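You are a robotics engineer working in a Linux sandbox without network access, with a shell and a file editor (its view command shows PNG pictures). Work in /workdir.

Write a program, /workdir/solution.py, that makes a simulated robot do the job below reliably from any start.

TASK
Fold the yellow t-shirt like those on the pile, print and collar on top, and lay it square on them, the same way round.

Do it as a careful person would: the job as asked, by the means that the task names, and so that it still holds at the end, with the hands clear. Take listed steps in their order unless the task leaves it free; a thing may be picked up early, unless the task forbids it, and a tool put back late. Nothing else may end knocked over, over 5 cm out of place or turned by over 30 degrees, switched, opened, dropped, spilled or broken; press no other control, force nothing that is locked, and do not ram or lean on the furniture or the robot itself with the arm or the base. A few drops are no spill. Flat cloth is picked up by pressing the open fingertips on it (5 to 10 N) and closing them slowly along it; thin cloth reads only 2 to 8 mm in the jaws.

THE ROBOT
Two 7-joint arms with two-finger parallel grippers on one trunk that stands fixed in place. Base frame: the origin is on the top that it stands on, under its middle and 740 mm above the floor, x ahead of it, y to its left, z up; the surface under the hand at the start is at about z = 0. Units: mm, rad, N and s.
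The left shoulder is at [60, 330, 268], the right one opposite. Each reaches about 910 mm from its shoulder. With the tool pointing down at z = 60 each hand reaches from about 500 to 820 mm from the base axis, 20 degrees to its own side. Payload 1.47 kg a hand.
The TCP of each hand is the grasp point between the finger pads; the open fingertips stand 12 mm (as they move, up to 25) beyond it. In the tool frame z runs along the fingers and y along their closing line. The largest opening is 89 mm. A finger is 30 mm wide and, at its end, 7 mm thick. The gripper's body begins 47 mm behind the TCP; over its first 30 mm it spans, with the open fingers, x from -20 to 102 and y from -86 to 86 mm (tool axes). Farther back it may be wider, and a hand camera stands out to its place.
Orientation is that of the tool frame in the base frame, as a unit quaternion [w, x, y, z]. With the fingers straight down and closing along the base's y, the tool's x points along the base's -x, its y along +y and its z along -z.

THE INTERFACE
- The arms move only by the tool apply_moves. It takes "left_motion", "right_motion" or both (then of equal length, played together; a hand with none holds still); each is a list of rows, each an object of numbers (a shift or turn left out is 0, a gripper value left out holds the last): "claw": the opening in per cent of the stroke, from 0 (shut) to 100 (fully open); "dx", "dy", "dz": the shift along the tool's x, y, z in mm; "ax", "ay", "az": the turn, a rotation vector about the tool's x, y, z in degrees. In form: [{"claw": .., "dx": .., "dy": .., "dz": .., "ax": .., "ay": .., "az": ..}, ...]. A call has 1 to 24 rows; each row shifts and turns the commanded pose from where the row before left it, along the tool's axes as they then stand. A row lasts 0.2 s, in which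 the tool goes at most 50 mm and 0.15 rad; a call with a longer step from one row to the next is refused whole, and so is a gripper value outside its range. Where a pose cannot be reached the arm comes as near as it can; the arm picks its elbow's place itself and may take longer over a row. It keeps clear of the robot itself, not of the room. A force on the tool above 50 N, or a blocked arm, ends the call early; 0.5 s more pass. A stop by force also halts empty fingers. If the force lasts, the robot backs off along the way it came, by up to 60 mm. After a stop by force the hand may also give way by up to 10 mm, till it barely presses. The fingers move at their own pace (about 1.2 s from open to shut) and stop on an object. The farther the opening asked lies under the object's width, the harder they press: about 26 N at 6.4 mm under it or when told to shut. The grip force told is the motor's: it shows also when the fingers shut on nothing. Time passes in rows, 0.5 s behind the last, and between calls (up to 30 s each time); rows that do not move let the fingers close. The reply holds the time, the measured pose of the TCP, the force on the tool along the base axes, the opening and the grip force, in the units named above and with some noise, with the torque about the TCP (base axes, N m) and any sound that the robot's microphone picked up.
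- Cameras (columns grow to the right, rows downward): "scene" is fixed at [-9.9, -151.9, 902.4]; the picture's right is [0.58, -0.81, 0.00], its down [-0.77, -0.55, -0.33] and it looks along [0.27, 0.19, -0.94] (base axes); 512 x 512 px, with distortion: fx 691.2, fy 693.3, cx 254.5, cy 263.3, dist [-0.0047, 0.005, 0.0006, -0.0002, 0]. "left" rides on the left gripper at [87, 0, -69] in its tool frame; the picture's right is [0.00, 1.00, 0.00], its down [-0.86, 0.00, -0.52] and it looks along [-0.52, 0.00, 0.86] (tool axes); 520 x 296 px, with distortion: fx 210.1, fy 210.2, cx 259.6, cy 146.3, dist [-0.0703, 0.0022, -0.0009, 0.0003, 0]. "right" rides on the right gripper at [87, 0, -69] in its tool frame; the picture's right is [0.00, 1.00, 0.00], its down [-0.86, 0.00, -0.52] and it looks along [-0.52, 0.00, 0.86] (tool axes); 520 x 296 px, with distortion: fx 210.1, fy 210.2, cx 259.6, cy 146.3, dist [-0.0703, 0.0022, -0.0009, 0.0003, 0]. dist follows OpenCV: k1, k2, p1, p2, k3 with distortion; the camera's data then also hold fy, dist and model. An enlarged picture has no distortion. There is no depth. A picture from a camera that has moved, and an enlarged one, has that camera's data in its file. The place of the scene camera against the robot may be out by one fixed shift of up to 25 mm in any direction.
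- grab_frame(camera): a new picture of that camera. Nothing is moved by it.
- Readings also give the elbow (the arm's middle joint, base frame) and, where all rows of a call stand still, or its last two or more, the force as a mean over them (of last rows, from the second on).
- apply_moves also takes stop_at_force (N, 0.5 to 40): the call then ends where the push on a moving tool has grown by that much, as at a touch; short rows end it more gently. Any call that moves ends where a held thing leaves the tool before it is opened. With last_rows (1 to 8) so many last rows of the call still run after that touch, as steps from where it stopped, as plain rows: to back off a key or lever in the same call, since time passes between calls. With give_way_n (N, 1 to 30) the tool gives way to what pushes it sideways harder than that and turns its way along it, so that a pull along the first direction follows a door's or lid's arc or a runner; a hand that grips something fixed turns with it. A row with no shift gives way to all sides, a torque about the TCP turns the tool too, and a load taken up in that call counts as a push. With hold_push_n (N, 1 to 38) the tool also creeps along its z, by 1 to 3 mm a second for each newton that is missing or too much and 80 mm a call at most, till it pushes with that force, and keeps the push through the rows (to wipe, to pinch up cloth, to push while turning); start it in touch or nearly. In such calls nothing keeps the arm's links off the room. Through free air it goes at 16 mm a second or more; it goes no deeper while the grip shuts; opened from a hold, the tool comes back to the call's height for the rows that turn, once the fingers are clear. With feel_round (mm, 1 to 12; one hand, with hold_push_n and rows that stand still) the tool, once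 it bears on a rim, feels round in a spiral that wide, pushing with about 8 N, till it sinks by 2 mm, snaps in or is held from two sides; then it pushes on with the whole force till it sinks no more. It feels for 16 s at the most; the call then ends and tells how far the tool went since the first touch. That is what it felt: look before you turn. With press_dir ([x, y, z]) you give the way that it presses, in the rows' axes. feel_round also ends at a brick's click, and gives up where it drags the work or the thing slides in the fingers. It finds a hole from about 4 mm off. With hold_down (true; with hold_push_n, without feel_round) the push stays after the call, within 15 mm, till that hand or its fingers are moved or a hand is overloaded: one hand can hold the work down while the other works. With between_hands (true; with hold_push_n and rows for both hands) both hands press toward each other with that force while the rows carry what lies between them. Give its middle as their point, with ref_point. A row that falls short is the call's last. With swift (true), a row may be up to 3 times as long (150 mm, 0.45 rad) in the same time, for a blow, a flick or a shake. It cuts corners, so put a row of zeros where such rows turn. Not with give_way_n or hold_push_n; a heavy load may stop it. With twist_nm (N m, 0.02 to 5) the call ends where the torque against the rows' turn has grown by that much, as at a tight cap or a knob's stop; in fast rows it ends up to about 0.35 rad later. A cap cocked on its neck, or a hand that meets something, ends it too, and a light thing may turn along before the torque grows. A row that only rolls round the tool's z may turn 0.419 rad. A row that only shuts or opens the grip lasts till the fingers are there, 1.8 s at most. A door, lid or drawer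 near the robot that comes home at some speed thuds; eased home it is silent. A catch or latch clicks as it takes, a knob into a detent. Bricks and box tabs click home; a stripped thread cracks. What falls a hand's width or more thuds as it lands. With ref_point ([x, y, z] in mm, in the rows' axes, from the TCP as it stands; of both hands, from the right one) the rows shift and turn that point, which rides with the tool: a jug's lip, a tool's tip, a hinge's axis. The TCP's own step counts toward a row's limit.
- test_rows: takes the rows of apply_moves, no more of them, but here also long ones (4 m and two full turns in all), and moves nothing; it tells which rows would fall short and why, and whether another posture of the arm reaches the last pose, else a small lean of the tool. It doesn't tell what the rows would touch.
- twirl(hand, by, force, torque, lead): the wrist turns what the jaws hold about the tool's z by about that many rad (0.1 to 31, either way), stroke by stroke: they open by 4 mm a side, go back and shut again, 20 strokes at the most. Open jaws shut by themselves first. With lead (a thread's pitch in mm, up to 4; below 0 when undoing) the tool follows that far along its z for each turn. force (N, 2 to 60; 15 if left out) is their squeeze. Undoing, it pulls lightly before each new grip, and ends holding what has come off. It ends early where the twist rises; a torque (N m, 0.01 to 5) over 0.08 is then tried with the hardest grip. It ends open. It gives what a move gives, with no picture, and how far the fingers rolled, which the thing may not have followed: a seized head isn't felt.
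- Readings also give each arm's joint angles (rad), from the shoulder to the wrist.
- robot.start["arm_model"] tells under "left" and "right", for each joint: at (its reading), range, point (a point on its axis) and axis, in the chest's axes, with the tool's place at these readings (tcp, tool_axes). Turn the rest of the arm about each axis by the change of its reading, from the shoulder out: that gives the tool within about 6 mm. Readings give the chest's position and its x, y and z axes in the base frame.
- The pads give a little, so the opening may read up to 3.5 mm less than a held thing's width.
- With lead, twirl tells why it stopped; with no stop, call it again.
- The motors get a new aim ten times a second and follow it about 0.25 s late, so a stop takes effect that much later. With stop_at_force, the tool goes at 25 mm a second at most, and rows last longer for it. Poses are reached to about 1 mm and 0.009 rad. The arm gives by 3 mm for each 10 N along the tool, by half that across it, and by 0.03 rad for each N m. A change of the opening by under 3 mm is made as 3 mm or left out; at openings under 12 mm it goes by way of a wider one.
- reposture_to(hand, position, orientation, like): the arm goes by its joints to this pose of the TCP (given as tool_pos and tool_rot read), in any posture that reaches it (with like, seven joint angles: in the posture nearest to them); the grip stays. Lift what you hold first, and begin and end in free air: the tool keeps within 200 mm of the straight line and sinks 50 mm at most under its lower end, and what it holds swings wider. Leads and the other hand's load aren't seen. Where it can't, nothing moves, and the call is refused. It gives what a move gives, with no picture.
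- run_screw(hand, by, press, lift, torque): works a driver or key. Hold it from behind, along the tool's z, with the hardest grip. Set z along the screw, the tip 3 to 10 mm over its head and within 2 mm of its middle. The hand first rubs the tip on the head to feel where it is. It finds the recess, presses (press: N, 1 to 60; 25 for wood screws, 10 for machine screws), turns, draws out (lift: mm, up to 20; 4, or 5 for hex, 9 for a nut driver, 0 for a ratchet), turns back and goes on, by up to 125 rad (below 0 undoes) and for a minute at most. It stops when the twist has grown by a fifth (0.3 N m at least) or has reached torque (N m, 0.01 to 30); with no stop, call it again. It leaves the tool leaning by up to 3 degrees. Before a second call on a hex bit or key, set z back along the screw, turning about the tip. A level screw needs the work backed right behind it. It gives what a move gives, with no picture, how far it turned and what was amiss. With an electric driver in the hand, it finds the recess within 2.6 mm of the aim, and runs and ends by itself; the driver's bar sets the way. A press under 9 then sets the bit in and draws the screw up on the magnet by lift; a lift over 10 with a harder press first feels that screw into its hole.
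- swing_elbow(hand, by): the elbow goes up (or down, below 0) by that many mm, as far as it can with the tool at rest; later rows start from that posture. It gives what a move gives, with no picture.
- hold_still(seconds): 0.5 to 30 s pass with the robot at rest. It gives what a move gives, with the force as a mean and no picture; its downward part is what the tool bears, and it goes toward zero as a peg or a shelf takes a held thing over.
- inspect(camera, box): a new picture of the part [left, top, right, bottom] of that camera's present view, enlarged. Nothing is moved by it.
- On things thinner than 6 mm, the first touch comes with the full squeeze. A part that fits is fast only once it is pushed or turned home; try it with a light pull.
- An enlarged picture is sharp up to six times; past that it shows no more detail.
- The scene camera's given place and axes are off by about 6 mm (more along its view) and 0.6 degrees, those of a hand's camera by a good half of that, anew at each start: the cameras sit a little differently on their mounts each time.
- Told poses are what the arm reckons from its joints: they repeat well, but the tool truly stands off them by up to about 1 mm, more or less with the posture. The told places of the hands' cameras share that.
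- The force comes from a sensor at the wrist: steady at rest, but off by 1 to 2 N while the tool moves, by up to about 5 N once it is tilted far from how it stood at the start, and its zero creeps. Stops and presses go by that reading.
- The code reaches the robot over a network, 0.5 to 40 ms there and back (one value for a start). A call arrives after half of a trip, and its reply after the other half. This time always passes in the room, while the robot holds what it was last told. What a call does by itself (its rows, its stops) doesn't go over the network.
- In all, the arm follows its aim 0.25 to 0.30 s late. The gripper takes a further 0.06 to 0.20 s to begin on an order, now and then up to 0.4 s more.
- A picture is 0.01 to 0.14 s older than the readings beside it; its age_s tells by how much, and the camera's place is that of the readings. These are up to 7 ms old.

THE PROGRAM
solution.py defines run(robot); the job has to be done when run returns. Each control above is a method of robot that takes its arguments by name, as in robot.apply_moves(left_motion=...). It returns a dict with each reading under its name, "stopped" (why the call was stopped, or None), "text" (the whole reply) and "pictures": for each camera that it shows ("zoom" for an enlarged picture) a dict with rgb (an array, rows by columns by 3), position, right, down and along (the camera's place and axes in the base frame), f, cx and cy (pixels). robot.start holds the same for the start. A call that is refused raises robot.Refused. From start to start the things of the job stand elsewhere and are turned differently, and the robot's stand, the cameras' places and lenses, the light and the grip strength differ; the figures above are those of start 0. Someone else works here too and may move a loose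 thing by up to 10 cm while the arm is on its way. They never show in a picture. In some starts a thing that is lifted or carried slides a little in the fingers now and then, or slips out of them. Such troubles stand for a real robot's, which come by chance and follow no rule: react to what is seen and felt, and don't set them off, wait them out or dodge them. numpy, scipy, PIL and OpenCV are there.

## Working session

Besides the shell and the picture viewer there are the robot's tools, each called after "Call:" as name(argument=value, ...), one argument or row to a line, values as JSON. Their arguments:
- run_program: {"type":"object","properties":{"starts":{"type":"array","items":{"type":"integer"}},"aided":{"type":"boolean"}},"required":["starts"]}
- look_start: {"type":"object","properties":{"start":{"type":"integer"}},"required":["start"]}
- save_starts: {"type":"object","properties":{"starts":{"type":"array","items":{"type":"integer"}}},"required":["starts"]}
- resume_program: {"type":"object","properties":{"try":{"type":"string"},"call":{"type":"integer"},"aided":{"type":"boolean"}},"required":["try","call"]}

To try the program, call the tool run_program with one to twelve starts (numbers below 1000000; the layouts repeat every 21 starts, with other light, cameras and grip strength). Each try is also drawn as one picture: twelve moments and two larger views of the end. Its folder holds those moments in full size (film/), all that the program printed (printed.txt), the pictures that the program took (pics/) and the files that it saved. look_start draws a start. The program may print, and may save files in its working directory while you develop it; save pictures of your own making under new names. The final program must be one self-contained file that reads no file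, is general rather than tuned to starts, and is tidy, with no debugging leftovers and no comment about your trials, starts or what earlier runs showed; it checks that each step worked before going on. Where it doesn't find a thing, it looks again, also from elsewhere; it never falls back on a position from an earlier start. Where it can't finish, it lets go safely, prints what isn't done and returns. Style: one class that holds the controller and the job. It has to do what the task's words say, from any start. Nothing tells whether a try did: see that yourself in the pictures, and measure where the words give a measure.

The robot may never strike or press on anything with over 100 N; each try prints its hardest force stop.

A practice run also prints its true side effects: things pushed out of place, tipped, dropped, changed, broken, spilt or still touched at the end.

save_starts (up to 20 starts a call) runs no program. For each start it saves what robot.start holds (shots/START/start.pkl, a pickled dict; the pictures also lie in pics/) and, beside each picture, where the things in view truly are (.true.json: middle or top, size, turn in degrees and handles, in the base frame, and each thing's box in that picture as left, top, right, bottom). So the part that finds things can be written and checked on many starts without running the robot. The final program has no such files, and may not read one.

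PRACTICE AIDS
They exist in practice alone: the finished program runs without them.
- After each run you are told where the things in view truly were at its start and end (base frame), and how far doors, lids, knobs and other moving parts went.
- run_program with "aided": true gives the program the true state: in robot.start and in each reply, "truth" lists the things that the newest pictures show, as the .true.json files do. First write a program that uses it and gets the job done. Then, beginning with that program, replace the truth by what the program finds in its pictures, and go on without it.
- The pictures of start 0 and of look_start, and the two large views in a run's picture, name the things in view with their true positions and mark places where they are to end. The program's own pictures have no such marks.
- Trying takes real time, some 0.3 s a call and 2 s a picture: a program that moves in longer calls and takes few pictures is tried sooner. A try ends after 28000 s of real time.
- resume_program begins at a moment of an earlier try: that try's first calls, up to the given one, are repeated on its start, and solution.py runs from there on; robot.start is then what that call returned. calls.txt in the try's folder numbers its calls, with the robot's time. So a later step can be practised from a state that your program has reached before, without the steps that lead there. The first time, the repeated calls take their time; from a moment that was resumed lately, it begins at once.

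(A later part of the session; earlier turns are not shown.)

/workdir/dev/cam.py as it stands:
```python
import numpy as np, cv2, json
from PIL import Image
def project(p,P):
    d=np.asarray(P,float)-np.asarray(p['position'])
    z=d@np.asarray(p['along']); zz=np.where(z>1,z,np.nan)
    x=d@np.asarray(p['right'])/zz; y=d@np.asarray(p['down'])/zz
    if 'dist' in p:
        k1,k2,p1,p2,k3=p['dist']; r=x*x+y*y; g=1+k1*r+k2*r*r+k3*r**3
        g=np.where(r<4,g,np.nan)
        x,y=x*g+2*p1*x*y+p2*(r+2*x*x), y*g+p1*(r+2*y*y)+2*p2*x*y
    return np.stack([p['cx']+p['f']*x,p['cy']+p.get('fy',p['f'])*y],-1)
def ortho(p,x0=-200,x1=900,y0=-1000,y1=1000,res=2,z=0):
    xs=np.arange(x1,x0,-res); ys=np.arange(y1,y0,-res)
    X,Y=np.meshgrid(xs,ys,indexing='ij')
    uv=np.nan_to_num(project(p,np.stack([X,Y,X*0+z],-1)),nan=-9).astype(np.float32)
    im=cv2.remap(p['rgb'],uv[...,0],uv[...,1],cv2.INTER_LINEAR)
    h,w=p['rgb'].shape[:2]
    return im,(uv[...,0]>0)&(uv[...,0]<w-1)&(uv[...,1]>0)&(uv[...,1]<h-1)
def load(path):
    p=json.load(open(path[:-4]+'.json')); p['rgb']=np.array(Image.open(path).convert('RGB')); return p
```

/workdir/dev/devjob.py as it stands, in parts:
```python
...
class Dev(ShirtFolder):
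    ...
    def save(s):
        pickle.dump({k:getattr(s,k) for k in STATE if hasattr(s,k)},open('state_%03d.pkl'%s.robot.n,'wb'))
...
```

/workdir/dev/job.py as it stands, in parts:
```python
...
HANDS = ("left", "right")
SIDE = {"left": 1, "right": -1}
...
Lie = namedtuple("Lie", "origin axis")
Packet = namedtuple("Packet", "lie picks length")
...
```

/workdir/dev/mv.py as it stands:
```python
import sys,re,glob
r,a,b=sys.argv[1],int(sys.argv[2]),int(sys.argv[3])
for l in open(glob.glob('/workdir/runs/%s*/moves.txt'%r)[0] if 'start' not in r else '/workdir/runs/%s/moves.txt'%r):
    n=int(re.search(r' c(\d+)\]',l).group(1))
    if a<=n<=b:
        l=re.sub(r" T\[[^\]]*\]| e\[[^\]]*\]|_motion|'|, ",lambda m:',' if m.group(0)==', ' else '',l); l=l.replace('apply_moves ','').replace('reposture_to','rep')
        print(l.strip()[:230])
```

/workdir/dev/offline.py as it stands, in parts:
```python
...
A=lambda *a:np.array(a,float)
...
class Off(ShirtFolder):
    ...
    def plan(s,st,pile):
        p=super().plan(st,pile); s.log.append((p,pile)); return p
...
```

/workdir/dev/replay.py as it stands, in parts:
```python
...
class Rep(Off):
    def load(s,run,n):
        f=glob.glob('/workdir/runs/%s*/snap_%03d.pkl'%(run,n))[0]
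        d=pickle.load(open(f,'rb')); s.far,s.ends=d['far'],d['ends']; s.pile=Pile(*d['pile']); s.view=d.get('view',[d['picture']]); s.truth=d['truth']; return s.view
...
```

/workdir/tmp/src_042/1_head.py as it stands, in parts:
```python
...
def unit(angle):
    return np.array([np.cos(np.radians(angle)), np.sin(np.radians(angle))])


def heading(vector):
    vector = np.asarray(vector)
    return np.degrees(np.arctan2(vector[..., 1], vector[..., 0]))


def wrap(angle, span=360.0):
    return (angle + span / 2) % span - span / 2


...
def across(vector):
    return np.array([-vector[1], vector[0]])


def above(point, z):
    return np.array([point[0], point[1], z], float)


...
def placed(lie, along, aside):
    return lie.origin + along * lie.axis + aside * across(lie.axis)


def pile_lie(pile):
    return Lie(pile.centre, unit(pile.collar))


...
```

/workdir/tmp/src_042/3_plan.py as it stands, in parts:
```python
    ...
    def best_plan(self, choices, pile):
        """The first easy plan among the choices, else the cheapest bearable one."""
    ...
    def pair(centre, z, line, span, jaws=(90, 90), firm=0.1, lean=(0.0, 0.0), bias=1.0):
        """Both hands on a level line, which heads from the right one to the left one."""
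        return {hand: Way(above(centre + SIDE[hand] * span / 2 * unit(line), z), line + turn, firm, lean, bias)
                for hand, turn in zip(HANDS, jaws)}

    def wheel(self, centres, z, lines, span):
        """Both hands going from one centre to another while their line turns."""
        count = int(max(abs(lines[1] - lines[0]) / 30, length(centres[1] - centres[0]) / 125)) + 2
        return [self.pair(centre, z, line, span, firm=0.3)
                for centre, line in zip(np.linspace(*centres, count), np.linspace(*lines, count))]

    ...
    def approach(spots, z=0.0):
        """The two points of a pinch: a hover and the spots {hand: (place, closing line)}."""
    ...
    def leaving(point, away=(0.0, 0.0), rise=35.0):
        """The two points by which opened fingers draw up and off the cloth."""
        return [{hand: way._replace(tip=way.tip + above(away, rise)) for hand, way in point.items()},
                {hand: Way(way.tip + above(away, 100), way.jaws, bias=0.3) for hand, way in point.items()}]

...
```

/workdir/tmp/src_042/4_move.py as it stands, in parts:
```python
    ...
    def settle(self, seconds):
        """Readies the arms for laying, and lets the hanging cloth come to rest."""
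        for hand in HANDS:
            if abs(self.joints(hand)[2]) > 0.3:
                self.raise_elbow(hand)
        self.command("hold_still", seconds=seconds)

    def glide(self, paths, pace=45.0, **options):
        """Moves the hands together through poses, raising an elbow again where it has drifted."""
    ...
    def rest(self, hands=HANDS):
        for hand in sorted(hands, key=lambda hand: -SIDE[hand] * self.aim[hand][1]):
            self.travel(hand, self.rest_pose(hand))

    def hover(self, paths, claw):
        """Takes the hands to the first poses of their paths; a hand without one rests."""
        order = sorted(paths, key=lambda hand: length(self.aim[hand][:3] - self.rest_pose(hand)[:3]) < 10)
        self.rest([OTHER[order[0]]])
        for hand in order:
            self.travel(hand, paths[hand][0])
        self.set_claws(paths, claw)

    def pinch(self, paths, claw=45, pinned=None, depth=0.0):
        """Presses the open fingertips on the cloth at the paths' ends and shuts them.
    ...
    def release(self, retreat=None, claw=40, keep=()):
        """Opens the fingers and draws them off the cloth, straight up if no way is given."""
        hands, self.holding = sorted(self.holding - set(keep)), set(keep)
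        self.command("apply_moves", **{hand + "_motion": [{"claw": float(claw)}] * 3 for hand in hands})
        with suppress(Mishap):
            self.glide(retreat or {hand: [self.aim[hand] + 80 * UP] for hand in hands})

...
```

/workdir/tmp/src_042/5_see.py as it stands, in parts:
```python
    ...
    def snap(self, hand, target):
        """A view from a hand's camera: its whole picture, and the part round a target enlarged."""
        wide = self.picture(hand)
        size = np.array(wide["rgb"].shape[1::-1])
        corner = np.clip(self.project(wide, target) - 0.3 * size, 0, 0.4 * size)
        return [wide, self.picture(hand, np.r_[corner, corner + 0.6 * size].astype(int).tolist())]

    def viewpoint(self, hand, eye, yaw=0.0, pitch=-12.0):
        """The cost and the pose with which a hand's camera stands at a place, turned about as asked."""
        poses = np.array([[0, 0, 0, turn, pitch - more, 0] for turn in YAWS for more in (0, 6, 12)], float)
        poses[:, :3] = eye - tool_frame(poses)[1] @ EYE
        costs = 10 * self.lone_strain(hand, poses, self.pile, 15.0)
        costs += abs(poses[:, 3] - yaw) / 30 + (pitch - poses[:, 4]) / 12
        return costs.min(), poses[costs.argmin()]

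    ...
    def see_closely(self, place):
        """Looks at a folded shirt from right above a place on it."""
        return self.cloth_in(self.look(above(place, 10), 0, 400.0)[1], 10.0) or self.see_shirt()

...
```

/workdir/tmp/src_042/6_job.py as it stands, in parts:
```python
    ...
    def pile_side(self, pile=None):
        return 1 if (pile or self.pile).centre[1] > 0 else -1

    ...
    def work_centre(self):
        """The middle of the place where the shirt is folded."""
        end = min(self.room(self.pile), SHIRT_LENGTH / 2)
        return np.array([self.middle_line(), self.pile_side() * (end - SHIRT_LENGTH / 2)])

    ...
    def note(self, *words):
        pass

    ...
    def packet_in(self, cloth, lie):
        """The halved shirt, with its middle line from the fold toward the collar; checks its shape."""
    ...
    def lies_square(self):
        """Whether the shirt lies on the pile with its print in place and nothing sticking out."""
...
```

View /workdir/runs/042_start13/film.png

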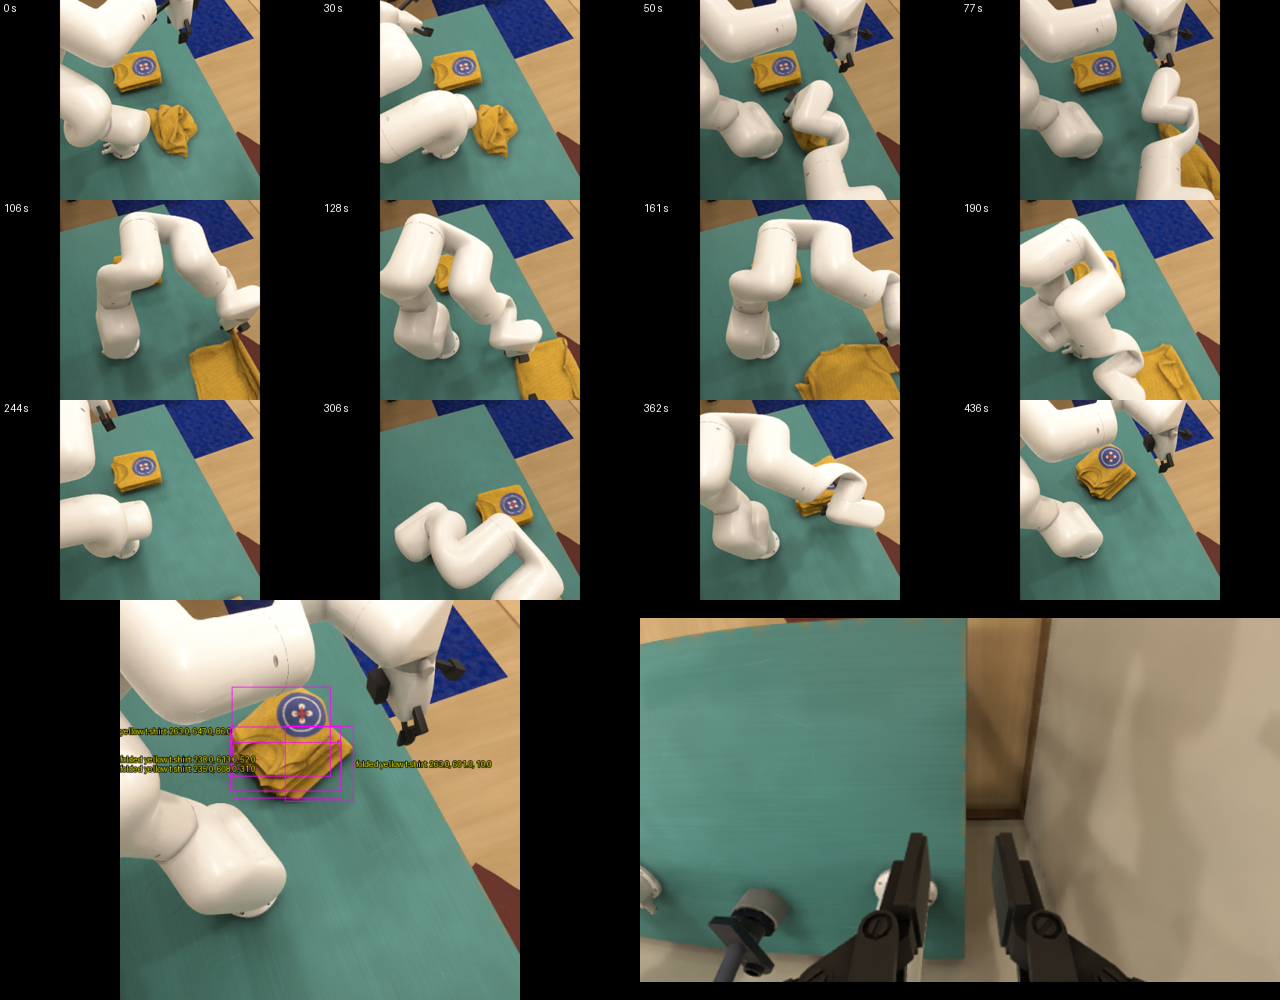

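```bash
cd /workdir; python3 dev/mv.py 042_start13 166 170; python3 dev/mv.py 042_start9 199 203; echo; python3 dev/mv.py 042_start1 46 56; echo; python3 dev/mv.py 042_start0 156 160; python3 dev/mv.py 042_start8 196 200; for s in 3 5 15 19; do echo "=== $s"; grep -v "true \|area\|> see_shirt\|> pinch\|> stretch\|crease\|calibrated" runs/042_start$s/log.txt | sed 's/np.float64//g; s/array//g; s/\(\.[0-9]\)[0-9]*/\1/g; s/stopped in row.*//' | cut -c1-150; done
```

```text
[2104s t=342 c166] rep {hand: left} l:[338,250,124,85,-46,0] F[0.2,0.5,0.6] o88.4 q3=0.1 r:[400,-440,260,0,0,0] F[0.0,-0.2,0.0] o30.8 q3=-0.0
[2107s t=344 c167] {left: 5} l:[338,253,4,86,-46,0] F[0.5,0.3,0.1] o88.4 q3=-0.0 r:[400,-440,260,0,0,0] F[0.0,0.0,0.0] o30.8 q3=-0.0
[2200s t=350 c168] {left: 16,stop_at_force: 25} l:[348,380,6,86,-46,0] F[1.1,-0.4,1.4] o88.4 q3=-0.2 r:[400,-440,260,0,0,0] F[-0.1,0.1,0.1] o30.8 q3=-0.0 stopped in row 8 (left hand): the force on the tool changed by as much as wa
[2206s t=352 c169] {left: 6} l:[346,355,136,86,-46,0] F[0.5,0.7,0.4] o88.4 q3=-0.1 r:[400,-440,260,0,0,0] F[0.0,0.0,0.1] o30.8 q3=-0.0
[2211s t=356 c170] rep {hand: left} l:[291,480,360,0,-12,0] F[0.2,-0.2,0.3] o88.4 q3=0.0 r:[400,-440,260,0,0,0] F[-0.1,0.0,0.1] o30.8 q3=-0.0
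[2619s t=388 c199] rep {hand: left} l:[293,260,124,76,-46,0] F[0.1,0.1,-0.4] o88.8 q3=0.0 r:[400,-440,260,0,0,0] F[0.3,-0.1,-0.1] o31.2 q3=-0.0
[2623s t=390 c200] {left: 4} l:[293,262,4,76,-46,0] F[-0.2,-0.2,-0.2] o88.8 q3=0.0 r:[400,-440,260,0,0,0] F[0.3,-0.3,-0.2] o31.2 q3=-0.0
[2692s t=397 c201] {left: 18,stop_at_force: 25} l:[328,402,5,76,-46,1] F[0.4,-0.6,0.6] o89.2 q3=-0.3 r:[400,-440,260,0,0,0] F[0.4,-0.2,0.0] o31.2 q3=-0.0 stopped in row 9 (left hand): the force on the tool changed by as much as wa
[2699s t=398 c202] {left: 6} l:[321,378,133,76,-46,0] F[-0.3,-0.3,-0.4] o88.8 q3=-0.1 r:[400,-440,260,0,0,0] F[0.3,-0.3,0.1] o31.2 q3=-0.0
[2703s t=403 c203] rep {hand: left} l:[286,500,360,0,-12,0] F[0.0,0.3,0.3] o88.8 q3=-0.0 r:[400,-440,260,0,0,0] F[0.2,-0.2,0.0] o31.2 q3=-0.0

[712s t=74 c47] rep {hand: right} l:[400,439,260,0,0,0] F[0.1,-0.2,0.1] o0.0 q3=-0.0 r:[400,-440,260,0,0,0] F[0.1,-0.1,-0.3] o88.7 q3=-0.0
[714s t=75 c49] rep {hand: left} l:[400,440,261,0,0,0] F[0.0,-0.2,0.1] o0.0 q3=-0.0 r:[400,-440,261,0,0,0] F[-0.2,-0.1,0.1] o88.7 q3=-0.0
[717s t=78 c51] rep {hand: left} l:[342,-206,199,-101,7,0] F[0.1,-0.2,0.0] o0.0 q3=0.0 r:[400,-440,261,0,0,0] F[0.0,0.0,0.1] o88.7 q3=-0.0
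[720s t=81 c52] {left: 5} l:[188,-208,124,-101,7,0] F[0.3,-0.2,0.0] o0.0 q3=0.1 r:[400,-440,261,0,0,0] F[0.0,-0.2,0.1] o88.7 q3=-0.0  [left hand out of reach,approached as far as the arm can: row 5 (row 5: the arm would meet the o
[722s t=83 c53] {left: 1} l:[188,-209,124,-101,7,0] F[0.0,-0.2,0.2] o88.7 q3=0.1 r:[400,-440,261,0,0,0] F[-0.1,-0.1,0.2] o88.7 q3=-0.0
[724s t=84 c54] {left: 5} l:[189,-207,94,-101,7,0] F[0.1,-0.2,0.2] o88.7 q3=0.1 r:[400,-440,261,0,0,0] F[-0.2,-0.2,0.1] o88.7 q3=-0.0  [left hand out of reach,approached as far as the arm can: row 2 (row 2: the arm would meet the 
[727s t=86 c55] rep {hand: left} l:[400,440,260,0,0,0] F[0.4,-0.2,-0.1] o88.7 q3=-0.0 r:[400,-440,261,0,0,0] F[-0.2,-0.1,0.4] o88.7 q3=-0.0
[731s t=89 c56] rep {hand: right} l:[400,440,260,0,0,0] F[0.3,-0.3,0.2] o88.7 q3=-0.0 r:[135,-81,360,0,-12,0] F[-0.1,0.4,0.0] o88.7 q3=0.0

[2029s t=312 c158] rep {hand: right} l:[400,440,260,0,0,0] F[0.4,0.5,0.4] o30.4 q3=-0.0 r:[401,-439,260,0,0,0] F[0.4,-0.4,0.6] o88.9 q3=-0.0
[2031s t=314 c159] rep {hand: right} l:[400,439,259,0,0,0] F[0.1,0.2,0.0] o30.4 q3=-0.0 r:[590,-114,229,1,1,0] F[-3.0,-1.8,0.6] o88.9 q3=-0.0 stopped (right hand): the force on the tool passed its limit at 50 N (the readings are f
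[2033s t=315 c160] rep {hand: right} l:[400,441,259,0,0,0] F[0.5,0.4,0.6] o30.4 q3=-0.0 r:[593,-81,232,0,-1,1] F[0.1,-0.5,0.2] o88.9 q3=0.0 stopped (right hand): the force on the tool passed its limit at 50 N (the readings are fro
[2343s t=379 c198] rep {hand: right} l:[400,440,260,0,0,0] F[-0.2,0.0,0.4] o31.4 q3=-0.0 r:[399,-440,260,0,0,0] F[0.0,0.2,-0.3] o88.4 q3=-0.0
[2345s t=380 c199] rep {hand: right} l:[400,439,260,0,0,0] F[-0.1,-0.3,0.5] o31.4 q3=-0.0 r:[591,-140,236,0,1,13] F[-6.7,-3.3,0.5] o88.4 q3=0.0 stopped (right hand): the force on the tool passed its limit at 122 N (the readings ar
[2346s t=381 c200] rep {hand: right} l:[401,439,260,0,0,0] F[-0.8,-0.4,0.2] o31.4 q3=-0.0 r:[595,-116,237,-4,-2,16] F[-1.8,-3.7,-0.6] o88.4 q3=0.0 stopped (right hand): the force on the tool passed its limit at 61 N (the readings 
=== 3
[1s t=1 c1] > find_pile
[66s t=41 c30]   pile Pile(centre=([321.5, 348.8]), collar=(-157.9), length=(215.1), width=(180.2), top=(58.1), mark=([-39.8,   2.3])) 570 [-690.  802
[72s t=45 c33] > trail [138.  88.]
[219s t=57 c37]   grip [6.5]
[467s t=78 c46] > trail [486. -36.]
[529s t=88 c50]   grip [3.6]
[671s t=107 c59] > spread [([384., 168.]), ([ 420., -304.])] 1 True
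[782s t=122 c64]   grip [6.1, 5.5]
[835s t=127 c66]   span 480.0 None
[928s t=140 c74] > spread [([286., -42.]), ([ 534., -324.])] -1 True
[985s t=152 c79]   grip [3.2, 4.8]
[1057s t=157 c81]   span 390.0 
[1189s t=172 c90] > lay_out [([537.3,  83.6]), ([ 471.6, -239.7])] True
[1230s t=185 c95]   grip [3.6, 4.0]
[1510s t=214 c110] > spread [([568.,  16.]), ([208.,  92.])] -1 False
[1625s t=231 c115]   grip [3.6, 4.4]
[1729s t=237 c117]   span 372.0 
[1879s t=253 c125] > lay_out [([494.8, 113.1]), ([ 480. , -190.8])] False
[1913s t=265 c130]   grip [4.4, 3.6]
[2130s t=291 c142] > fold_side Lie(origin=([ 357.3, -244. ]), axis=([0., 1.])) -1
[2191s t=303 c147]   grip [3.2, 4.8]
[2285s t=317 c158] > fold_side Lie(origin=([ 357.3, -244. ]), axis=([0., 1.])) 1
[2327s t=329 c163]   grip [2.9, 4.4]
[2516s t=345 c174] strip [ 95.  95.  96.  96.  94.  95.  95.  96.  92.  96. 105.  99.] [90. 94. 95. 95. 96. 96. 95. 97. 97. 96. 98. 95.]
[2516s t=345 c174] strip widths [10.1 17.2] length 431.6 neck 7.9
[2521s t=348 c177] > halve Lie(origin=([ 350. , -249.1]), axis=([0.1, 1. ]))
[2521s t=348 c177] halve [405.8 398.7] [-62.8  77.2]
[2591s t=363 c183]   grip [2.5, 2.5]
[2669s t=379 c191] packet [-4.3 30.5] crooked -1.4 print [ 51. -17.] neck 0.3
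[2669s t=379 c191] MISHAP the halved shirt is not neat
[2669s t=379 c191] > return_pile
[2672s t=382 c192] END
=== 5
[1s t=1 c1] > find_pile
[64s t=41 c29]   pile Pile(centre=([327.2, 256.4]), collar=(-147.5), length=(216.4), width=(181.1), top=(58.9), mark=([-39.7,   3.4])) 572 [-740.  746
[71s t=44 c32] > shove 5 ('left', ([380.7, 172.4,  -0.9, 302.5,  24. ,   0. ]), ([ 0, -1])) plans 24/0.0
[98s t=58 c36] > check_pile
[104s t=61 c39]   pile Pile(centre=([272.4, 343.8]), collar=(-147.7), length=(216.2), width=(181.2), top=(58.9), mark=([-40. ,   4.2])) 572 [-740.  74
[113s t=66 c42] > trail [246.  40.]
[173s t=74 c46]   grip [5.9]
[414s t=95 c55] > trail [506. -40.]
[521s t=107 c59]   grip [4.0]
[670s t=127 c68] > spread [([386., 156.]), ([ 434., -328.])] 1 True
[770s t=142 c73]   grip [4.0, 5.5]
[822s t=147 c75]   span 480.0 None
[919s t=160 c83] > spread [([272., -34.]), ([ 540., -340.])] -1 True
[1031s t=176 c88]   grip [4.4, 4.4]
[1110s t=181 c90]   span 411.0 
[1228s t=196 c98] > lay_out [([526.4,  61.7]), ([ 502.3, -256.4])] True
[1273s t=209 c103]   grip [4.0, 4.4]
[1542s t=235 c117] > spread [([572.,  24.]), ([168.,  64.])] -1 False
[1592s t=249 c122]   grip [4.8, 3.5]
[1688s t=254 c124]   span 374.0 
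[1829s t=268 c132] > lay_out [([529.1,  38. ]), ([ 496. , -276.2])] False
[1873s t=280 c137]   grip [4.0, 4.0]
[2123s t=310 c151] > fold_side Lie(origin=([ 351.3, -271. ]), axis=([0., 1.])) -1
[2180s t=321 c156]   grip [3.5, 4.8]
[2309s t=334 c167] > fold_side Lie(origin=([ 351.3, -271. ]), axis=([0., 1.])) 1
[2342s t=345 c172]   grip [2.9, 4.0]
[2465s t=360 c183] strip [87. 88. 90. 91. 93. 94. 95. 93. 92. 93. 93. 96.] [91. 91. 90. 92. 91. 92. 92. 93. 93. 92. 94. 95.]
[2465s t=360 c183] strip widths [1.3 7.3] length 435.5 neck -3.5
[2469s t=362 c186] > halve Lie(origin=([ 353.7, -276.6]), axis=([0., 1.]))
[2469s t=362 c186] halve [413.6 405. ] [-73.6  66.4]
[2611s t=390 c199] > halve Lie(origin=([ 353.7, -276.6]), axis=([0., 1.]))
[2611s t=390 c199] halve [411.5 402.9] [-71.4  68.6]
[2643s t=404 c205]   grip [1.5, 2.0]
[2675s t=409 c206] MISHAP the cloth slipped out
[2694s t=412 c208] > return_pile
[2695s t=412 c208] > shove 5 ('left', ([219.2, 428. ,   3.8, -57.7, -46. ,   0. ]), ([0, 1]))
[2719s t=428 c214] > check_pile
[2726s t=433 c217]   pile Pile(centre=([307.6, 300.7]), collar=(-144.9), length=(216.5), width=(181.4), top=(58.9), mark=([-40.5,   3. ])) 572 [-740. 
[2727s t=433 c217] > shove 2 ('left', ([250.2, 382.3,   3.8, -54.9, -46. ,   0. ]), ([0, 1]))
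[2744s t=447 c221] > check_pile
[2751s t=453 c225]   pile Pile(centre=([325.5, 283.2]), collar=(-142.5), length=(216.2), width=(181.7), top=(58.9), mark=([-40.3,   2.8])) 572 [-740. 
[2758s t=458 c226] END
=== 15
[1s t=1 c1] > find_pile
[57s t=36 c29]   pile Pile(centre=([290.2, 511.4]), collar=(170.5), length=(214.4), width=(180.5), top=(62.0), mark=([-39.6,  -1. ])) 474 [-600.  906.
[64s t=40 c32] > trail [322.  42.]
[133s t=48 c36]   grip [4.5]
[373s t=66 c44] > spread [([254.,  92.]), ([ 360., -340.])] 1 False
[426s t=78 c49]   grip [4.0, 4.0]
[517s t=83 c51]   span 457.0 
[637s t=97 c59] > spread [([282.,  94.]), ([ 476., -244.])] -1 False
[760s t=112 c64]   grip [4.0, 4.8]
[848s t=118 c66]   span 409.0 
[944s t=131 c74] > spread [([414.,  80.]), ([ 198., -232.])] 1 False
[1061s t=147 c79]   grip [4.0, 4.5]
[1147s t=153 c81]   span 390.0 
[1259s t=165 c89] > spread [([218., 102.]), ([ 466., -202.])] -1 False
[1305s t=176 c94]   grip [2.5, 5.5]
[1392s t=182 c96]   span 431.0 
[1489s t=195 c104] > trail [ 192. -230.]
[1548s t=205 c109]   grip [6.5]
[1748s t=223 c117] > trail [472. -22.]
[1793s t=234 c122]   grip [4.5]
[1977s t=252 c130] > spread [([352., 376.]), ([340., -72.])] 1 True
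[2098s t=270 c135]   grip [6.8, 4.8]
[2176s t=275 c137]   span 461.0 
[2294s t=290 c145] > spread [([284.,  78.]), ([ 454., -230.])] -1 True
[2403s t=304 c150]   grip [4.0, 6.0]
[2480s t=310 c152]   span 397.0 
[2595s t=324 c160] > lay_out [([174.7, 209.1]), ([448.5, 150.6])] True
[2632s t=339 c165]   grip [2.5, 3.5]
[2734s t=358 c171] MISHAP the shirt would not lie flat
[2734s t=358 c171] > return_pile
[2737s t=359 c175] END
[2738s t=360 c179] Traceback (most recent call last):
  File "/workdir/dev/job.py", line 449, in command
    self.now = getattr(self.robot, name)(**arguments)
               ~~~~~~~~~~~~~~~~~~~~~~~~~^^^^^^^^^^^^^
  File "/workdir/dev/devjob.py", line 10, in g
    s.n+=1; r=f(**k)
              ~^^^^^
           ~~~~~~~~~~~~^^
Refused: it found no way there; nothing moved

The above exception was the direct cause of the following exception:

Traceback (most recent call last):
  File "solution.py", line 15, in run
    try: j.look(above(j.pile.centre,60),0,470.); j.rest()
         ~~~~~~^^^^^^^^^^^^^^^^^^^^^^^^^^^^^^^^
  File "/workdir/dev/job.py", line 712, in look
    self.hover({hand: [choices[hand][1]]}, 100)
    ~~~~~~~~~~^^^^^^^^^^^^^^^^^^^^^^^^^^^^^^^^^
  File "/workdir/dev/job.py", line 572, in hover
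    self.rest([OTHER[order[0]]])
    ~~~~~~~~~^^^^^^^^^^^^^^^^^^^
  File "/workdir/dev/job.py", line 567, in rest
    self.travel(hand, self.rest_pose(hand))
    ~~~~~~~~~~~^^^^^^^^^^^^^^^^^^^^^^^^^^^^
  File "/workdir/dev/job.py", line 561, in travel
    return self.reposture(hand, pose)
           ~~~~~~~~~~~~~~^^^^^^^^^^^^
  File "/workdir/dev/job.py", line 539, in reposture
    self.command("reposture_to", hand=hand, position=tcp.tolist(), orientation=[w, *vector],
    ~~~~~~~~~~~~^^^^^^^^^^^^^^^^^^^^^^^^^^^^^^^^^^^^^^^^^^^^^^^^^^^^^^^^^^^^^^^^^^^^^^^^^^^^
  File "/workdir/dev/devjob.py", line 29, in command
    super().command(name,**k)
    ~~~~~~~~~~~~~~~^^^^^^^^^^
  File "/workdir/dev/job.py", line 451, in command
    raise Mishap(f"{name} was refused: {refusal}") from refusal
job.Mishap: reposture_to was refused: it found no way there; nothing moved

=== 19
[1s t=1 c1] > find_pile
[61s t=37 c29]   pile Pile(centre=([275.5, 278.5]), collar=(171.8), length=(218.0), width=(182.7), top=(65.3), mark=([-40.5,   0.4])) 472 [-794.  698.
[68s t=40 c32] > shove 3 ('left', ([261.3, 179.1,  -0.9, 621.9,  24. ,   0. ]), ([ 0, -1])) plans 16/0.1
[88s t=51 c36] > check_pile
[95s t=54 c39]   pile Pile(centre=([285. , 333.4]), collar=(168.9), length=(217.8), width=(182.7), top=(65.3), mark=([-41. ,   0.5])) 472 [-794.  698.
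[103s t=58 c42] > trail [ 264. -266.]
[163s t=69 c47]   grip [3.4]
[349s t=86 c55] > trail [ 258. -182.]
[442s t=100 c60]   grip [4.6]
[621s t=117 c68] > spread [([388., 222.]), ([ 244., -176.])] 1 False
[688s t=129 c73]   grip [1.9, 4.9]
[784s t=135 c75]   span 471.0 
[864s t=147 c83] > spread [([224., -54.]), ([ 486., -282.])] -1 True
[959s t=163 c88]   grip [3.4, 4.6]
[1037s t=168 c90]   span 380.0 
[1125s t=181 c98] > lay_out [([463. ,  72.9]), ([ 468.7, -230.9])] True
[1174s t=194 c103]   grip [3.4, 2.7]
[1451s t=222 c117] > trail [70. 46.]
[1487s t=231 c121]   grip [4.2]
[1663s t=250 c129] > spread [([434.,   8.]), ([ 340., -458.])] 1 False
[1760s t=265 c134]   grip [5.3, 3.4]
[1842s t=270 c136]   span 480.0 None
[1914s t=284 c144] > lay_out [([ 182.1, -226.6]), ([179. ,  87.7])] False
[1953s t=297 c149]   grip [4.6, 1.9]
[2026s t=302 c151] the cloth slipped out
[2026s t=302 c151] > set_down [[(([342. , 152.8]), 540), (([342. , -41.4]), 360), (([ 342. , -235.7]), 180), (([ 342., -430.]), 25)], [(([ 342., -430.
[2195s t=325 c163] > trail [ 320. -480.]
[2242s t=335 c168]   grip [5.3]
[2395s t=354 c177] > trail [ 278. -210.]
[2447s t=364 c182]   grip [4.6]
[2611s t=375 c186] MISHAP the shirt would not lie flat
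[2611s t=375 c186] > return_pile
[2612s t=375 c186] > shove 3 ('left', ([304.2, 431.9,  -0.9, 438.9,  24. ,   0. ]), ([0, 1]))
[2641s t=387 c191] > check_pile
[2645s t=389 c194]   pile Pile(centre=([278.1, 281.7]), collar=(168.9), length=(217.8), width=(182.7), top=(65.3), mark=([-41. ,   0.5])) 472 [-794.  
[2647s t=392 c195] END
```

```bash
cd /workdir; cat > dev/exp.py <<'E'
from devjob import *
def variant(tag):
    for n in range(99):
        try: os.close(os.open('/workdir/tmp/lock_%s_%d'%(tag,n),os.O_CREAT|os.O_EXCL)); return n
        except FileExistsError: pass
def foldend(j,packet,pile,hands=HANDS,bite=30):
    lie,_,total=packet
    last = 90 + wrap(pile.collar, 180)
    order = 1 if abs(wrap(last - pile.collar - 90)) < 90 else -1
    line = 90 + wrap(heading(order * across(lie.axis)) - 90)
    line = line if abs(line - last) < 180 else line - 360 * np.sign(line - last)
    span=0 if len(hands)==1 else np.ptp(packet.picks[:,1])
    mid=packet.picks[:,1].mean()
    centre=placed(lie,bite,mid)
    spots={h:(placed(lie,bite-22,mid)+SIDE[h]*span/2*unit(line),line+90) for h in hands}
    target=Lie(placed(pile_lie(pile),-total/2,mid),unit(pile.collar)); hang=total-bite
    lift=[j.pair(centre+30*lie.axis,90,line,span,firm=.2)]
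    lift+=j.wheel((centre+80*lie.axis,placed(target,total+20,0)),pile.top+hang+45,(line,last),span)
    lay=[j.pair(placed(target,a,0),pile.top+z,last,span,firm=f,lean=l*target.axis,bias=2) for a,z,f,l in
         ((total+20,hang+5,.2,0),(total-30,hang-10,.2,0),(bite+70,95,.3,.2),(bite+25,48,.4,.3),(bite,30,.5,.4))]
    st=[j.approach(spots),lift[:1],lift[1:],lay,j.leaving(lay[-1],-55*target.axis,0)]
    return [st[0]]+[[{h:p[h] for h in hands} for p in s] for s in st[1:]]
E
cat > tmp/t.py <<'E'
import sys; sys.path.insert(0,'/workdir/dev')
from offline import *
from exp import foldend
for k in map(int,sys.argv[1:]):
    j=Off(k); s=j.pile_side(); w=j.work_centre(); lie=Lie(w-A(0,s*12),A(0,-s))
    pk=Packet(lie,A([0,-74],[0,74]),215); o=[]
    for hands in (HANDS,('left',),('right',)):
        p=j.plan(foldend(j,pk,j.pile,hands),j.pile); o.append('%.0f/%.2f'%(p.cost,p.strain))
    print(k,j.pile.centre,o,flush=True)
E
(python3 tmp/t.py 0 2 3 4 5 6 7 9 11 > tmp/o1.txt & python3 tmp/t.py 12 13 14 15 16 17 18 19 10 20 8 1 > tmp/o2.txt; wait; cat tmp/o1.txt tmp/o2.txt); python3 - <<'E'
import pickle,glob
s=pickle.load(open(glob.glob('/workdir/shots/*/start.pkl')[0],'rb'))
m=s['arm_model']['right']; print([ (j['range']) for j in m['joints']] if 'joints' in m else m)
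E
grep -h "would meet" runs/042_start1/moves.txt | sed 's/.*left hand out of reach//' | cut -c1-400
```

```text
0 [ 265. -425.] ['22/0.06', '39/0.22', '11/0.07']
2 [221. 534.] ['6729/668.34', '4565/456.09', '202/5.76']
3 [318. 348.] ['20/0.10', '6/0.00', '11/0.01']
4 [351. 310.] ['13/0.02', '5/0.00', '6/0.00']
5 [326. 253.] ['17/0.18', '1/0.00', '5/0.00']
6 [218. 549.] ['169/7.20', '12/0.64', '872/16.91']
7 [326. 321.] ['4681/466.93', '6/0.00', '6/0.01']
9 [290. 692.] ['9978/130.87', '3/0.00', '73863/3492.65']
11 [364. 349.] ['10/0.02', '4/0.00', '14/0.61']
12 [ 287. -416.] ['19/0.06', '682/65.68', '7/0.06']
13 [213. 640.] ['1184/27.95', '45/4.15', '13741/238.87']
14 [296. 491.] ['28/0.13', '12/1.06', '224/9.91']
15 [290. 512.] ['22/0.06', '3/0.21', '1584/151.68']
16 [268. 455.] ['55/2.86', '4632/462.79', '21/0.04']
17 [277. 402.] ['330/31.40', '6994/698.71', '19/0.12']
18 [328. 388.] ['14/0.05', '33/2.78', '10/0.01']
19 [274. 281.] ['91/8.14', '3/0.04', '5/0.02']
10 [277. 111.] ['14/0.07', '4/0.01', '2/0.00']
20 [263.  88.] ['9/0.09', '7/0.01', '1/0.00']
8 [ 259. -148.] ['31/0.04', '2/0.00', '10/0.04']
1 [204. -80.] ['65/0.22', '8/0.02', '14/0.12']
{'at': [0.79186, -0.25412, -0.12357, 2.00503, -0.03142, 1.38911, -2.46406], 'range': [[-3.05433, 3.05433], [-2.02458, 2.05949], [-3.05433, 3.05433], [-0.05236, 3.15905], [-3.05433, 3.05433], [-1.65806, 3.10669], [-3.05433, 3.05433]], 'point': [[60.0, -330.0, 0.0], [60.0, -330.0, 0.0], [8.3, -382.4, 283.6], [48.3, -351.1, 296.7], [323.1, -132.9, 311.0], [323.1, -132.9, 311.0], [382.3, -85.2, 214.0]], 'axis': [[0.0, 0.0, 1.0], [-0.7117, 0.7025, 0.0], [-0.1766, -0.1789, 0.9679], [-0.6225, 0.782, 0.031], [0.766, 0.6169, -0.1808], [-0.6272, 0.7789, 0.0001], [-0.0001, 0.0, -1.0]], 'slides': [False, False, False, False, False, False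, False], 'tcp': [382.2, -85.2, 64.2], 'tool_axes': [[-1.0, -0.0005, 0.0001], [-0.0005, 1.0, 0.0], [-0.0001, 0.0, -1.0]]}
, approached as far as the arm can: row 5 (row 5: the arm would meet the other arm; short by 17.0 mm and 0.0 rad)']
, approached as far as the arm can: row 2 (row 2: the arm would meet the other arm; short by 18.0 mm and 0.0 rad)']
```

```bash
cd /workdir; cat > solution.py <<'E'
import sys; sys.path.insert(0,'/workdir/dev')
from exp import *
def run(robot):
    v=variant('a'); j=Dev(robot,('040',174)); j.note('variant',v,time.time())
    try:
        lie=j.extra['lie']
        cloth=j.see_closely(placed(lie,SHIRT_LENGTH/5,0))
        packet=j.packet_in(cloth,Lie(lie.origin,-lie.axis))
        hands=HANDS if v==0 else ('right',)
        grasp,peel,lift,lay,retreat=j.best_plan([foldend(j,packet,j.pile,hands)],j.pile)
        j.pinch(grasp,50,packet.lie.axis,2.6)
        j.glide(peel,25); j.stacked=True; j.glide(lift,30); j.settle(1.0)
        for c in ('scene','left','right'): j.robot.grab_frame(camera=c)
        j.glide(lay,20); j.release(retreat,35)
        j.note(j.lies_square()); j.save()
        j.hover({'left':[j.viewpoint('left',above(j.pile.centre+[60,-260],250),60,-50)[1]]},100); j.snap('left',above(j.pile.centre,60))
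    except Exception: j.note(traceback.format_exc())
    j.rest()
E
```

```text
(no output)
```

Call:
resume_program(
  try="040_start4",
  call=174,
  aided=true,
)

```text
start 4: the program ran to its end; ended at 369 s after 31 calls; force stops 0; side effects: none; picture: runs/043_start4/film.png
truly, at the start (base frame, mm): yellow t-shirt middle [306.0, -7.0, 26.0], its own corners (two of the hem, then the upper outer ends) [[288.0, -4.0, 1.0], [331.0, -55.0, 1.0], [358.0, -87.0, 5.0], [229.0, 54.0, 1.0]], the middle of its top edge [326.0, -121.0, 1.0], 24% lying open; folded yellow t-shirt middle [351.0, 310.0, 52.0], turned 89.0 degrees; folded yellow t-shirt middle [344.0, 305.0, 31.0], turned 90.0 degrees; folded yellow t-shirt middle [351.0, 314.0, 10.0], turned 88.0 degrees
truly, at the end (base frame, mm): yellow t-shirt middle [355.0, 310.0, 76.0], its own corners (two of the hem, then the upper outer ends) [[238.0, 248.0, 73.0], [228.0, 346.0, 81.0], [408.0, 373.0, 75.0], [412.0, 248.0, 71.0]], the middle of its top edge [262.0, 300.0, 72.0], 30% lying open; folded yellow t-shirt middle [350.0, 317.0, 52.0], turned 91.0 degrees; folded yellow t-shirt middle [342.0, 311.0, 31.0], turned 92.0 degrees; folded yellow t-shirt middle [350.0, 315.0, 10.0], turned 88.0 degrees
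```

Call:
resume_program(
  try="040_start4",
  call=174,
  aided=true,
)

```text
start 4: the program ran to its end; ended at 356 s after 27 calls; force stops 0; side effects: none; picture: runs/044_start4/film.png
truly, at the start (base frame, mm): yellow t-shirt middle [306.0, -7.0, 26.0], its own corners (two of the hem, then the upper outer ends) [[288.0, -4.0, 1.0], [331.0, -55.0, 1.0], [358.0, -87.0, 5.0], [229.0, 54.0, 1.0]], the middle of its top edge [326.0, -121.0, 1.0], 24% lying open; folded yellow t-shirt middle [351.0, 310.0, 52.0], turned 89.0 degrees; folded yellow t-shirt middle [344.0, 305.0, 31.0], turned 90.0 degrees; folded yellow t-shirt middle [351.0, 314.0, 10.0], turned 88.0 degrees
truly, at the end (base frame, mm): yellow t-shirt middle [342.0, 311.0, 79.0], its own corners (two of the hem, then the upper outer ends) [[305.0, 250.0, 64.0], [227.0, 305.0, 67.0], [391.0, 390.0, 73.0], [263.0, 200.0, 3.0]], the middle of its top edge [273.0, 308.0, 97.0], 25% lying open; folded yellow t-shirt middle [350.0, 317.0, 52.0], turned 91.0 degrees; folded yellow t-shirt middle [342.0, 311.0, 31.0], turned 92.0 degrees; folded yellow t-shirt middle [350.0, 315.0, 10.0], turned 88.0 degrees
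```

```bash
cd /workdir; for r in 043 044; do grep -v "> pinch" runs/${r}_*/log.txt | sed 's/np.float64//g; s/array//g; s/\(\.[0-9]\)[0-9]*/\1/g' | cut -c1-200; done; python3 dev/result.py 043 044
```

```text
[1s t=315 c175] variant 0 1798388756.1
[2s t=315 c177]   true [[389, -241, 8], [319, -243, 14], [313, -63, 17], [430, -80, 9]] neck [353.0, -235.0, 15.0] 0.2
[2s t=315 c177] packet [-3.2  4. ] crooked -6.3 print [50.2  4.8] neck -0.9
[2s t=315 c177] picks 191.2 [-82.   72.5] 211.1
[50s t=326 c182]   grip [5.1, 7.2]
[402s t=362 c201]   true [[238, 248, 73], [228, 346, 81], [408, 373, 75], [412, 248, 71]] neck [262.0, 300.0, 72.0] 0.3
[403s t=362 c201] square [-7. 19. 17.  9.] print off [-8.1  8.4]
[403s t=362 c201] False
[407s t=365 c204]   true [[238, 248, 73], [228, 346, 81], [408, 373, 75], [412, 248, 71]] neck [262.0, 300.0, 72.0] 0.3
[1s t=315 c175] variant 1 1798389232.0
[2s t=315 c177]   true [[389, -241, 8], [319, -243, 14], [313, -63, 17], [430, -80, 9]] neck [353.0, -235.0, 15.0] 0.2
[3s t=315 c177] packet [-3.4  4. ] crooked -6.3 print [50.2  4.7] neck -1.3
[3s t=315 c177] picks 191.2 [-82.   72.5] 210.9
[48s t=326 c182]   grip [3.9]
[290s t=350 c197]   true [[305, 250, 64], [227, 305, 67], [391, 390, 73], [263, 200, 3]] neck [273.0, 308.0, 97.0] 0.2
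[291s t=350 c197] square [-1. -1. 23. 17.] print off [-23.4   0.8]
[291s t=350 c197] False
[295s t=352 c200]   true [[305, 250, 64], [227, 305, 67], [391, 390, 73], [263, 200, 3]] neck [273.0, 308.0, 97.0] 0.2
```

View /workdir/tmp/a.png

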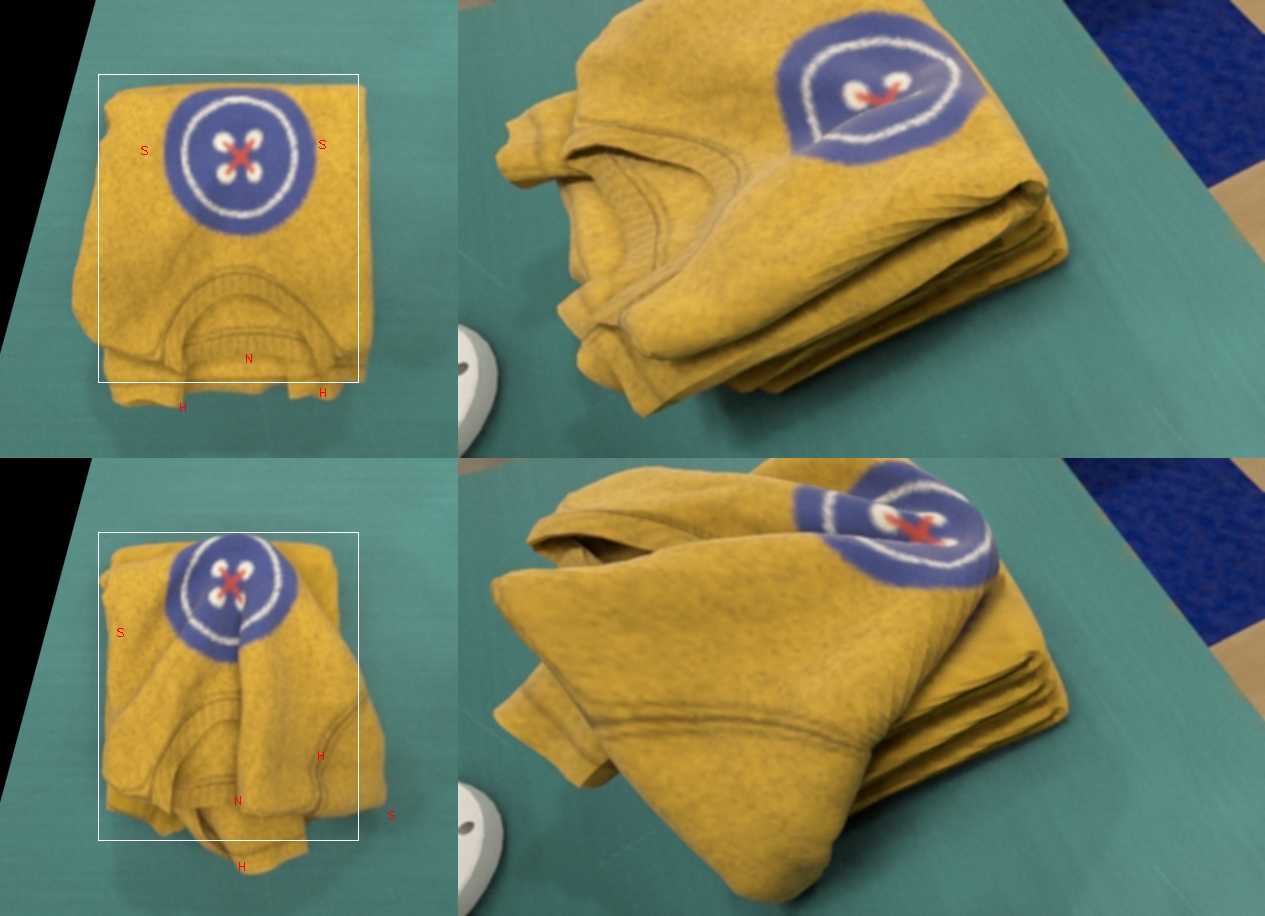

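```bash
cd /workdir; cat > dev/shear.py <<'E'
import sys,glob,pickle,re; import numpy as np
np.set_printoptions(precision=0,suppress=True,linewidth=200)
for r in sys.argv[1:]:
  for d in sorted(glob.glob('/workdir/runs/%s'%r)):
    T=[]
    for f in sorted(glob.glob(d+'/snap_*.pkl')):
        t=[x for x in pickle.load(open(f,'rb'))['truth'] or [] if x['name'].startswith('folded')]
        if len(t)==3:
            k=[q for q in t[0] if isinstance(t[0][q],list) and len(t[0][q])==3][0]
            t=sorted(t,key=lambda x:x[k][2]); T.append((int(f[-7:-4]),np.array([x[k][:2]+[x[[q for q in x if 'turn' in q or 'yaw' in q][0]]] for x in t])))
    for m in re.finditer(r"c(\d+)\] > shove (\d+) \('(\w+)', array\(\[([^\]]*)\]",open(d+'/log.txt').read()):
        c=int(m[1]); p=[float(v) for v in m[4].split(',')]; a=np.radians(p[3]+180*(p[4]>0)); u=np.array([[np.cos(a),np.sin(a),0],[-np.sin(a),np.cos(a),0],[0,0,1]])
        b=[t for n,t in T if n<=c]; e=[t for n,t in T if n>c]
        if b and e: print(d[-7:],c,m[2],m[3][0],'lean',p[4],'yaw',round(p[3]%360),'before',(b[-1]-b[-1][0])[1:]@u[0],'aside',((b[-1][0][:2]-p[:2])@u[1,:2]).round(),'moved',*((e[0]-b[-1])@u.T))
E
python3 dev/shear.py '042_*'
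```

```text
_start1 46 20 l lean 7.0 yaw 259 before [4. 5.] aside -4.0 moved [0. 0. 0.] [0. 0. 0.] [0. 0. 0.]
start10 34 12 l lean 24.0 yaw 259 before [-4. -7.] aside 5.0 moved [225.   3.   7.] [241.  -1.   2.] [245.  -1.   2.]
start10 189 12 l lean 24.0 yaw 82 before [-12. -12.] aside -8.0 moved [218.   7.  -2.] [231.   6.   1.] [231.   7.   1.]
start10 197 1 l lean 24.0 yaw 354 before [ 1. -5.] aside -5.0 moved [0. 0. 0.] [0. 0. 0.] [0. 0. 0.]
start10 204 1 l lean 24.0 yaw 353 before [ 1. -5.] aside -5.0 moved [0. 0. 0.] [0. 0. 0.] [0. 0. 0.]
start10 211 1 l lean 24.0 yaw 354 before [ 1. -5.] aside -5.0 moved [0. 0. 0.] [0. 0. 0.] [0. 0. 0.]
start10 218 1 l lean 24.0 yaw 353 before [ 1. -5.] aside -5.0 moved [0. 0. 0.] [0. 0. 0.] [0. 0. 0.]
start10 225 1 l lean 24.0 yaw 353 before [ 1. -5.] aside -5.0 moved [0. 0. 0.] [0. 0. 0.] [0. 0. 0.]
start13 130 7 l lean 24.0 yaw 175 before [-5. -0.] aside 10.0 moved [139.   5.   3.] [146.   4.   1.] [146.   5.   1.]
start13 138 13 l lean 24.0 yaw 85 before [9. 7.] aside -10.0 moved [264.   7.   3.] [255.   6.   2.] [253.   8.   1.]
start13 165 13 l lean -46.0 yaw 86 before [0. 4.] aside 10.0 moved [93. -3. -2.] [106.  -4.  -4.] [103.  -4.  -3.]
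start13 172 8 l lean -34.0 yaw 90 before [12. 12.] aside 22.0 moved [50. -3.  2.] [56.  1.  3.] [58.  1.  3.]
start13 179 6 l lean 24.0 yaw 277 before [18. 19.] aside 20.0 moved [79.  3.  7.] [82.  6.  8.] [89.  5.  8.]
start13 186 2 l lean 24.0 yaw 284 before [22. 28.] aside 21.0 moved [38.  5.  7.] [37.  8.  6.] [40. 10.  7.]
start13 193 6 l lean 24.0 yaw 21 before [ 1. -9.] aside 26.0 moved [64.  7. 10.] [85. 10. 10.] [89. 14.  9.]
start13 201 1 l lean 24.0 yaw 29 before [20. 13.] aside 22.0 moved [5. 1. 2.] [6. 1. 1.] [8. 2. 1.]
start19 32 3 l lean 24.0 yaw 262 before [-8. -9.] aside 2.0 moved [51. -2. -1.] [60. -5. -3.] [59. -4. -3.]
start19 186 3 l lean 24.0 yaw 79 before [-1.  1.] aside -2.0 moved [55. -0.  0.] [55.  1.  0.] [56.  2.  0.]
_start2 155 1 l lean -34.0 yaw 1 before [-8. -0.] aside 2.0 moved [12.  1.  0.] [21. -1. -1.] [21. -1. -1.]
_start2 162 2 l lean -34.0 yaw 0 before [1. 9.] aside 5.0 moved [25.  2.  0.] [34. -1.  0.] [34. -2.  0.]
_start2 191 3 l lean 24.0 yaw 0 before [-10. -18.] aside -9.0 moved [42.  1.  0.] [58.  0.  0.] [58.  0.  0.]
_start5 32 5 l lean 24.0 yaw 302 before [-6. -5.] aside -0.0 moved [96.  0.  2.] [103.  -2.   0.] [104.  -2.   0.]
_start5 208 5 l lean -46.0 yaw 302 before [-1. -3.] aside -1.0 moved [45.  6.  3.] [56.  7.  3.] [55.  7.  3.]
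_start5 217 2 l lean -46.0 yaw 305 before [9. 7.] aside -1.0 moved [26.  4.  3.] [25.  4.  2.] [25.  4.  2.]
_start6 168 9 l lean 24.0 yaw 150 before [-5. -4.] aside 2.0 moved [131.  24.  13.] [161.  18.   9.] [163.  15.   9.]
_start6 194 8 l lean 24.0 yaw 342 before [-21. -26.] aside -15.0 moved [102.   2.   1.] [148.  -4.   0.] [148.  -4.   0.]
_start8 32 11 r lean 24.0 yaw 120 before [-6. -5.] aside 2.0 moved [174.   9.   9.] [192.   6.   3.] [192.   6.   3.]
_start8 42 2 r lean 24.0 yaw 123 before [12. 13.] aside 2.0 moved [43. -3. -4.] [43. -4. -4.] [42. -5. -4.]
_start8 200 12 r lean 24.0 yaw 299 before [-12. -12.] aside -4.0 moved [221.  -1.   0.] [233.   2.   3.] [230.   1.   3.]
_start9 159 5 l lean 24.0 yaw 166 before [-6. -1.] aside 6.0 moved [96.  6.  3.] [104.   4.   1.] [105.   4.   1.]
_start9 166 15 l lean 24.0 yaw 76 before [7. 7.] aside -8.0 moved [303.   1.   1.] [295.   2.   0.] [294.   2.   0.]
_start9 198 15 l lean -46.0 yaw 76 before [0. 1.] aside 8.0 moved [112.  -7.   1.] [122.  -6.  -2.] [123.  -5.  -2.]
_start9 205 4 l lean 15.0 yaw 349 before [-2. -8.] aside -3.0 moved [53.  1.  3.] [61.  2.  3.] [60.  4.  3.]
_start9 212 10 l lean -46.0 yaw 82 before [10.  9.] aside 8.0 moved [49.  4.  7.] [56.  6.  6.] [59.  6.  6.]
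_start9 221 1 l lean 24.0 yaw 358 before [ 6. -0.] aside 5.0 moved [ 3. -2. -1.] [ 3. -2. -1.] [ 3. -1.  0.]
_start9 228 7 l lean -46.0 yaw 88 before [18. 18.] aside 6.0 moved [68. -2.  1.] [69. -0.  0.] [70. -0. -1.]
_start9 235 1 l lean 24.0 yaw 357 before [7. 1.] aside 5.0 moved [ 3.  0. -1.] [ 3. -1.  0.] [3. 0. 0.]
```

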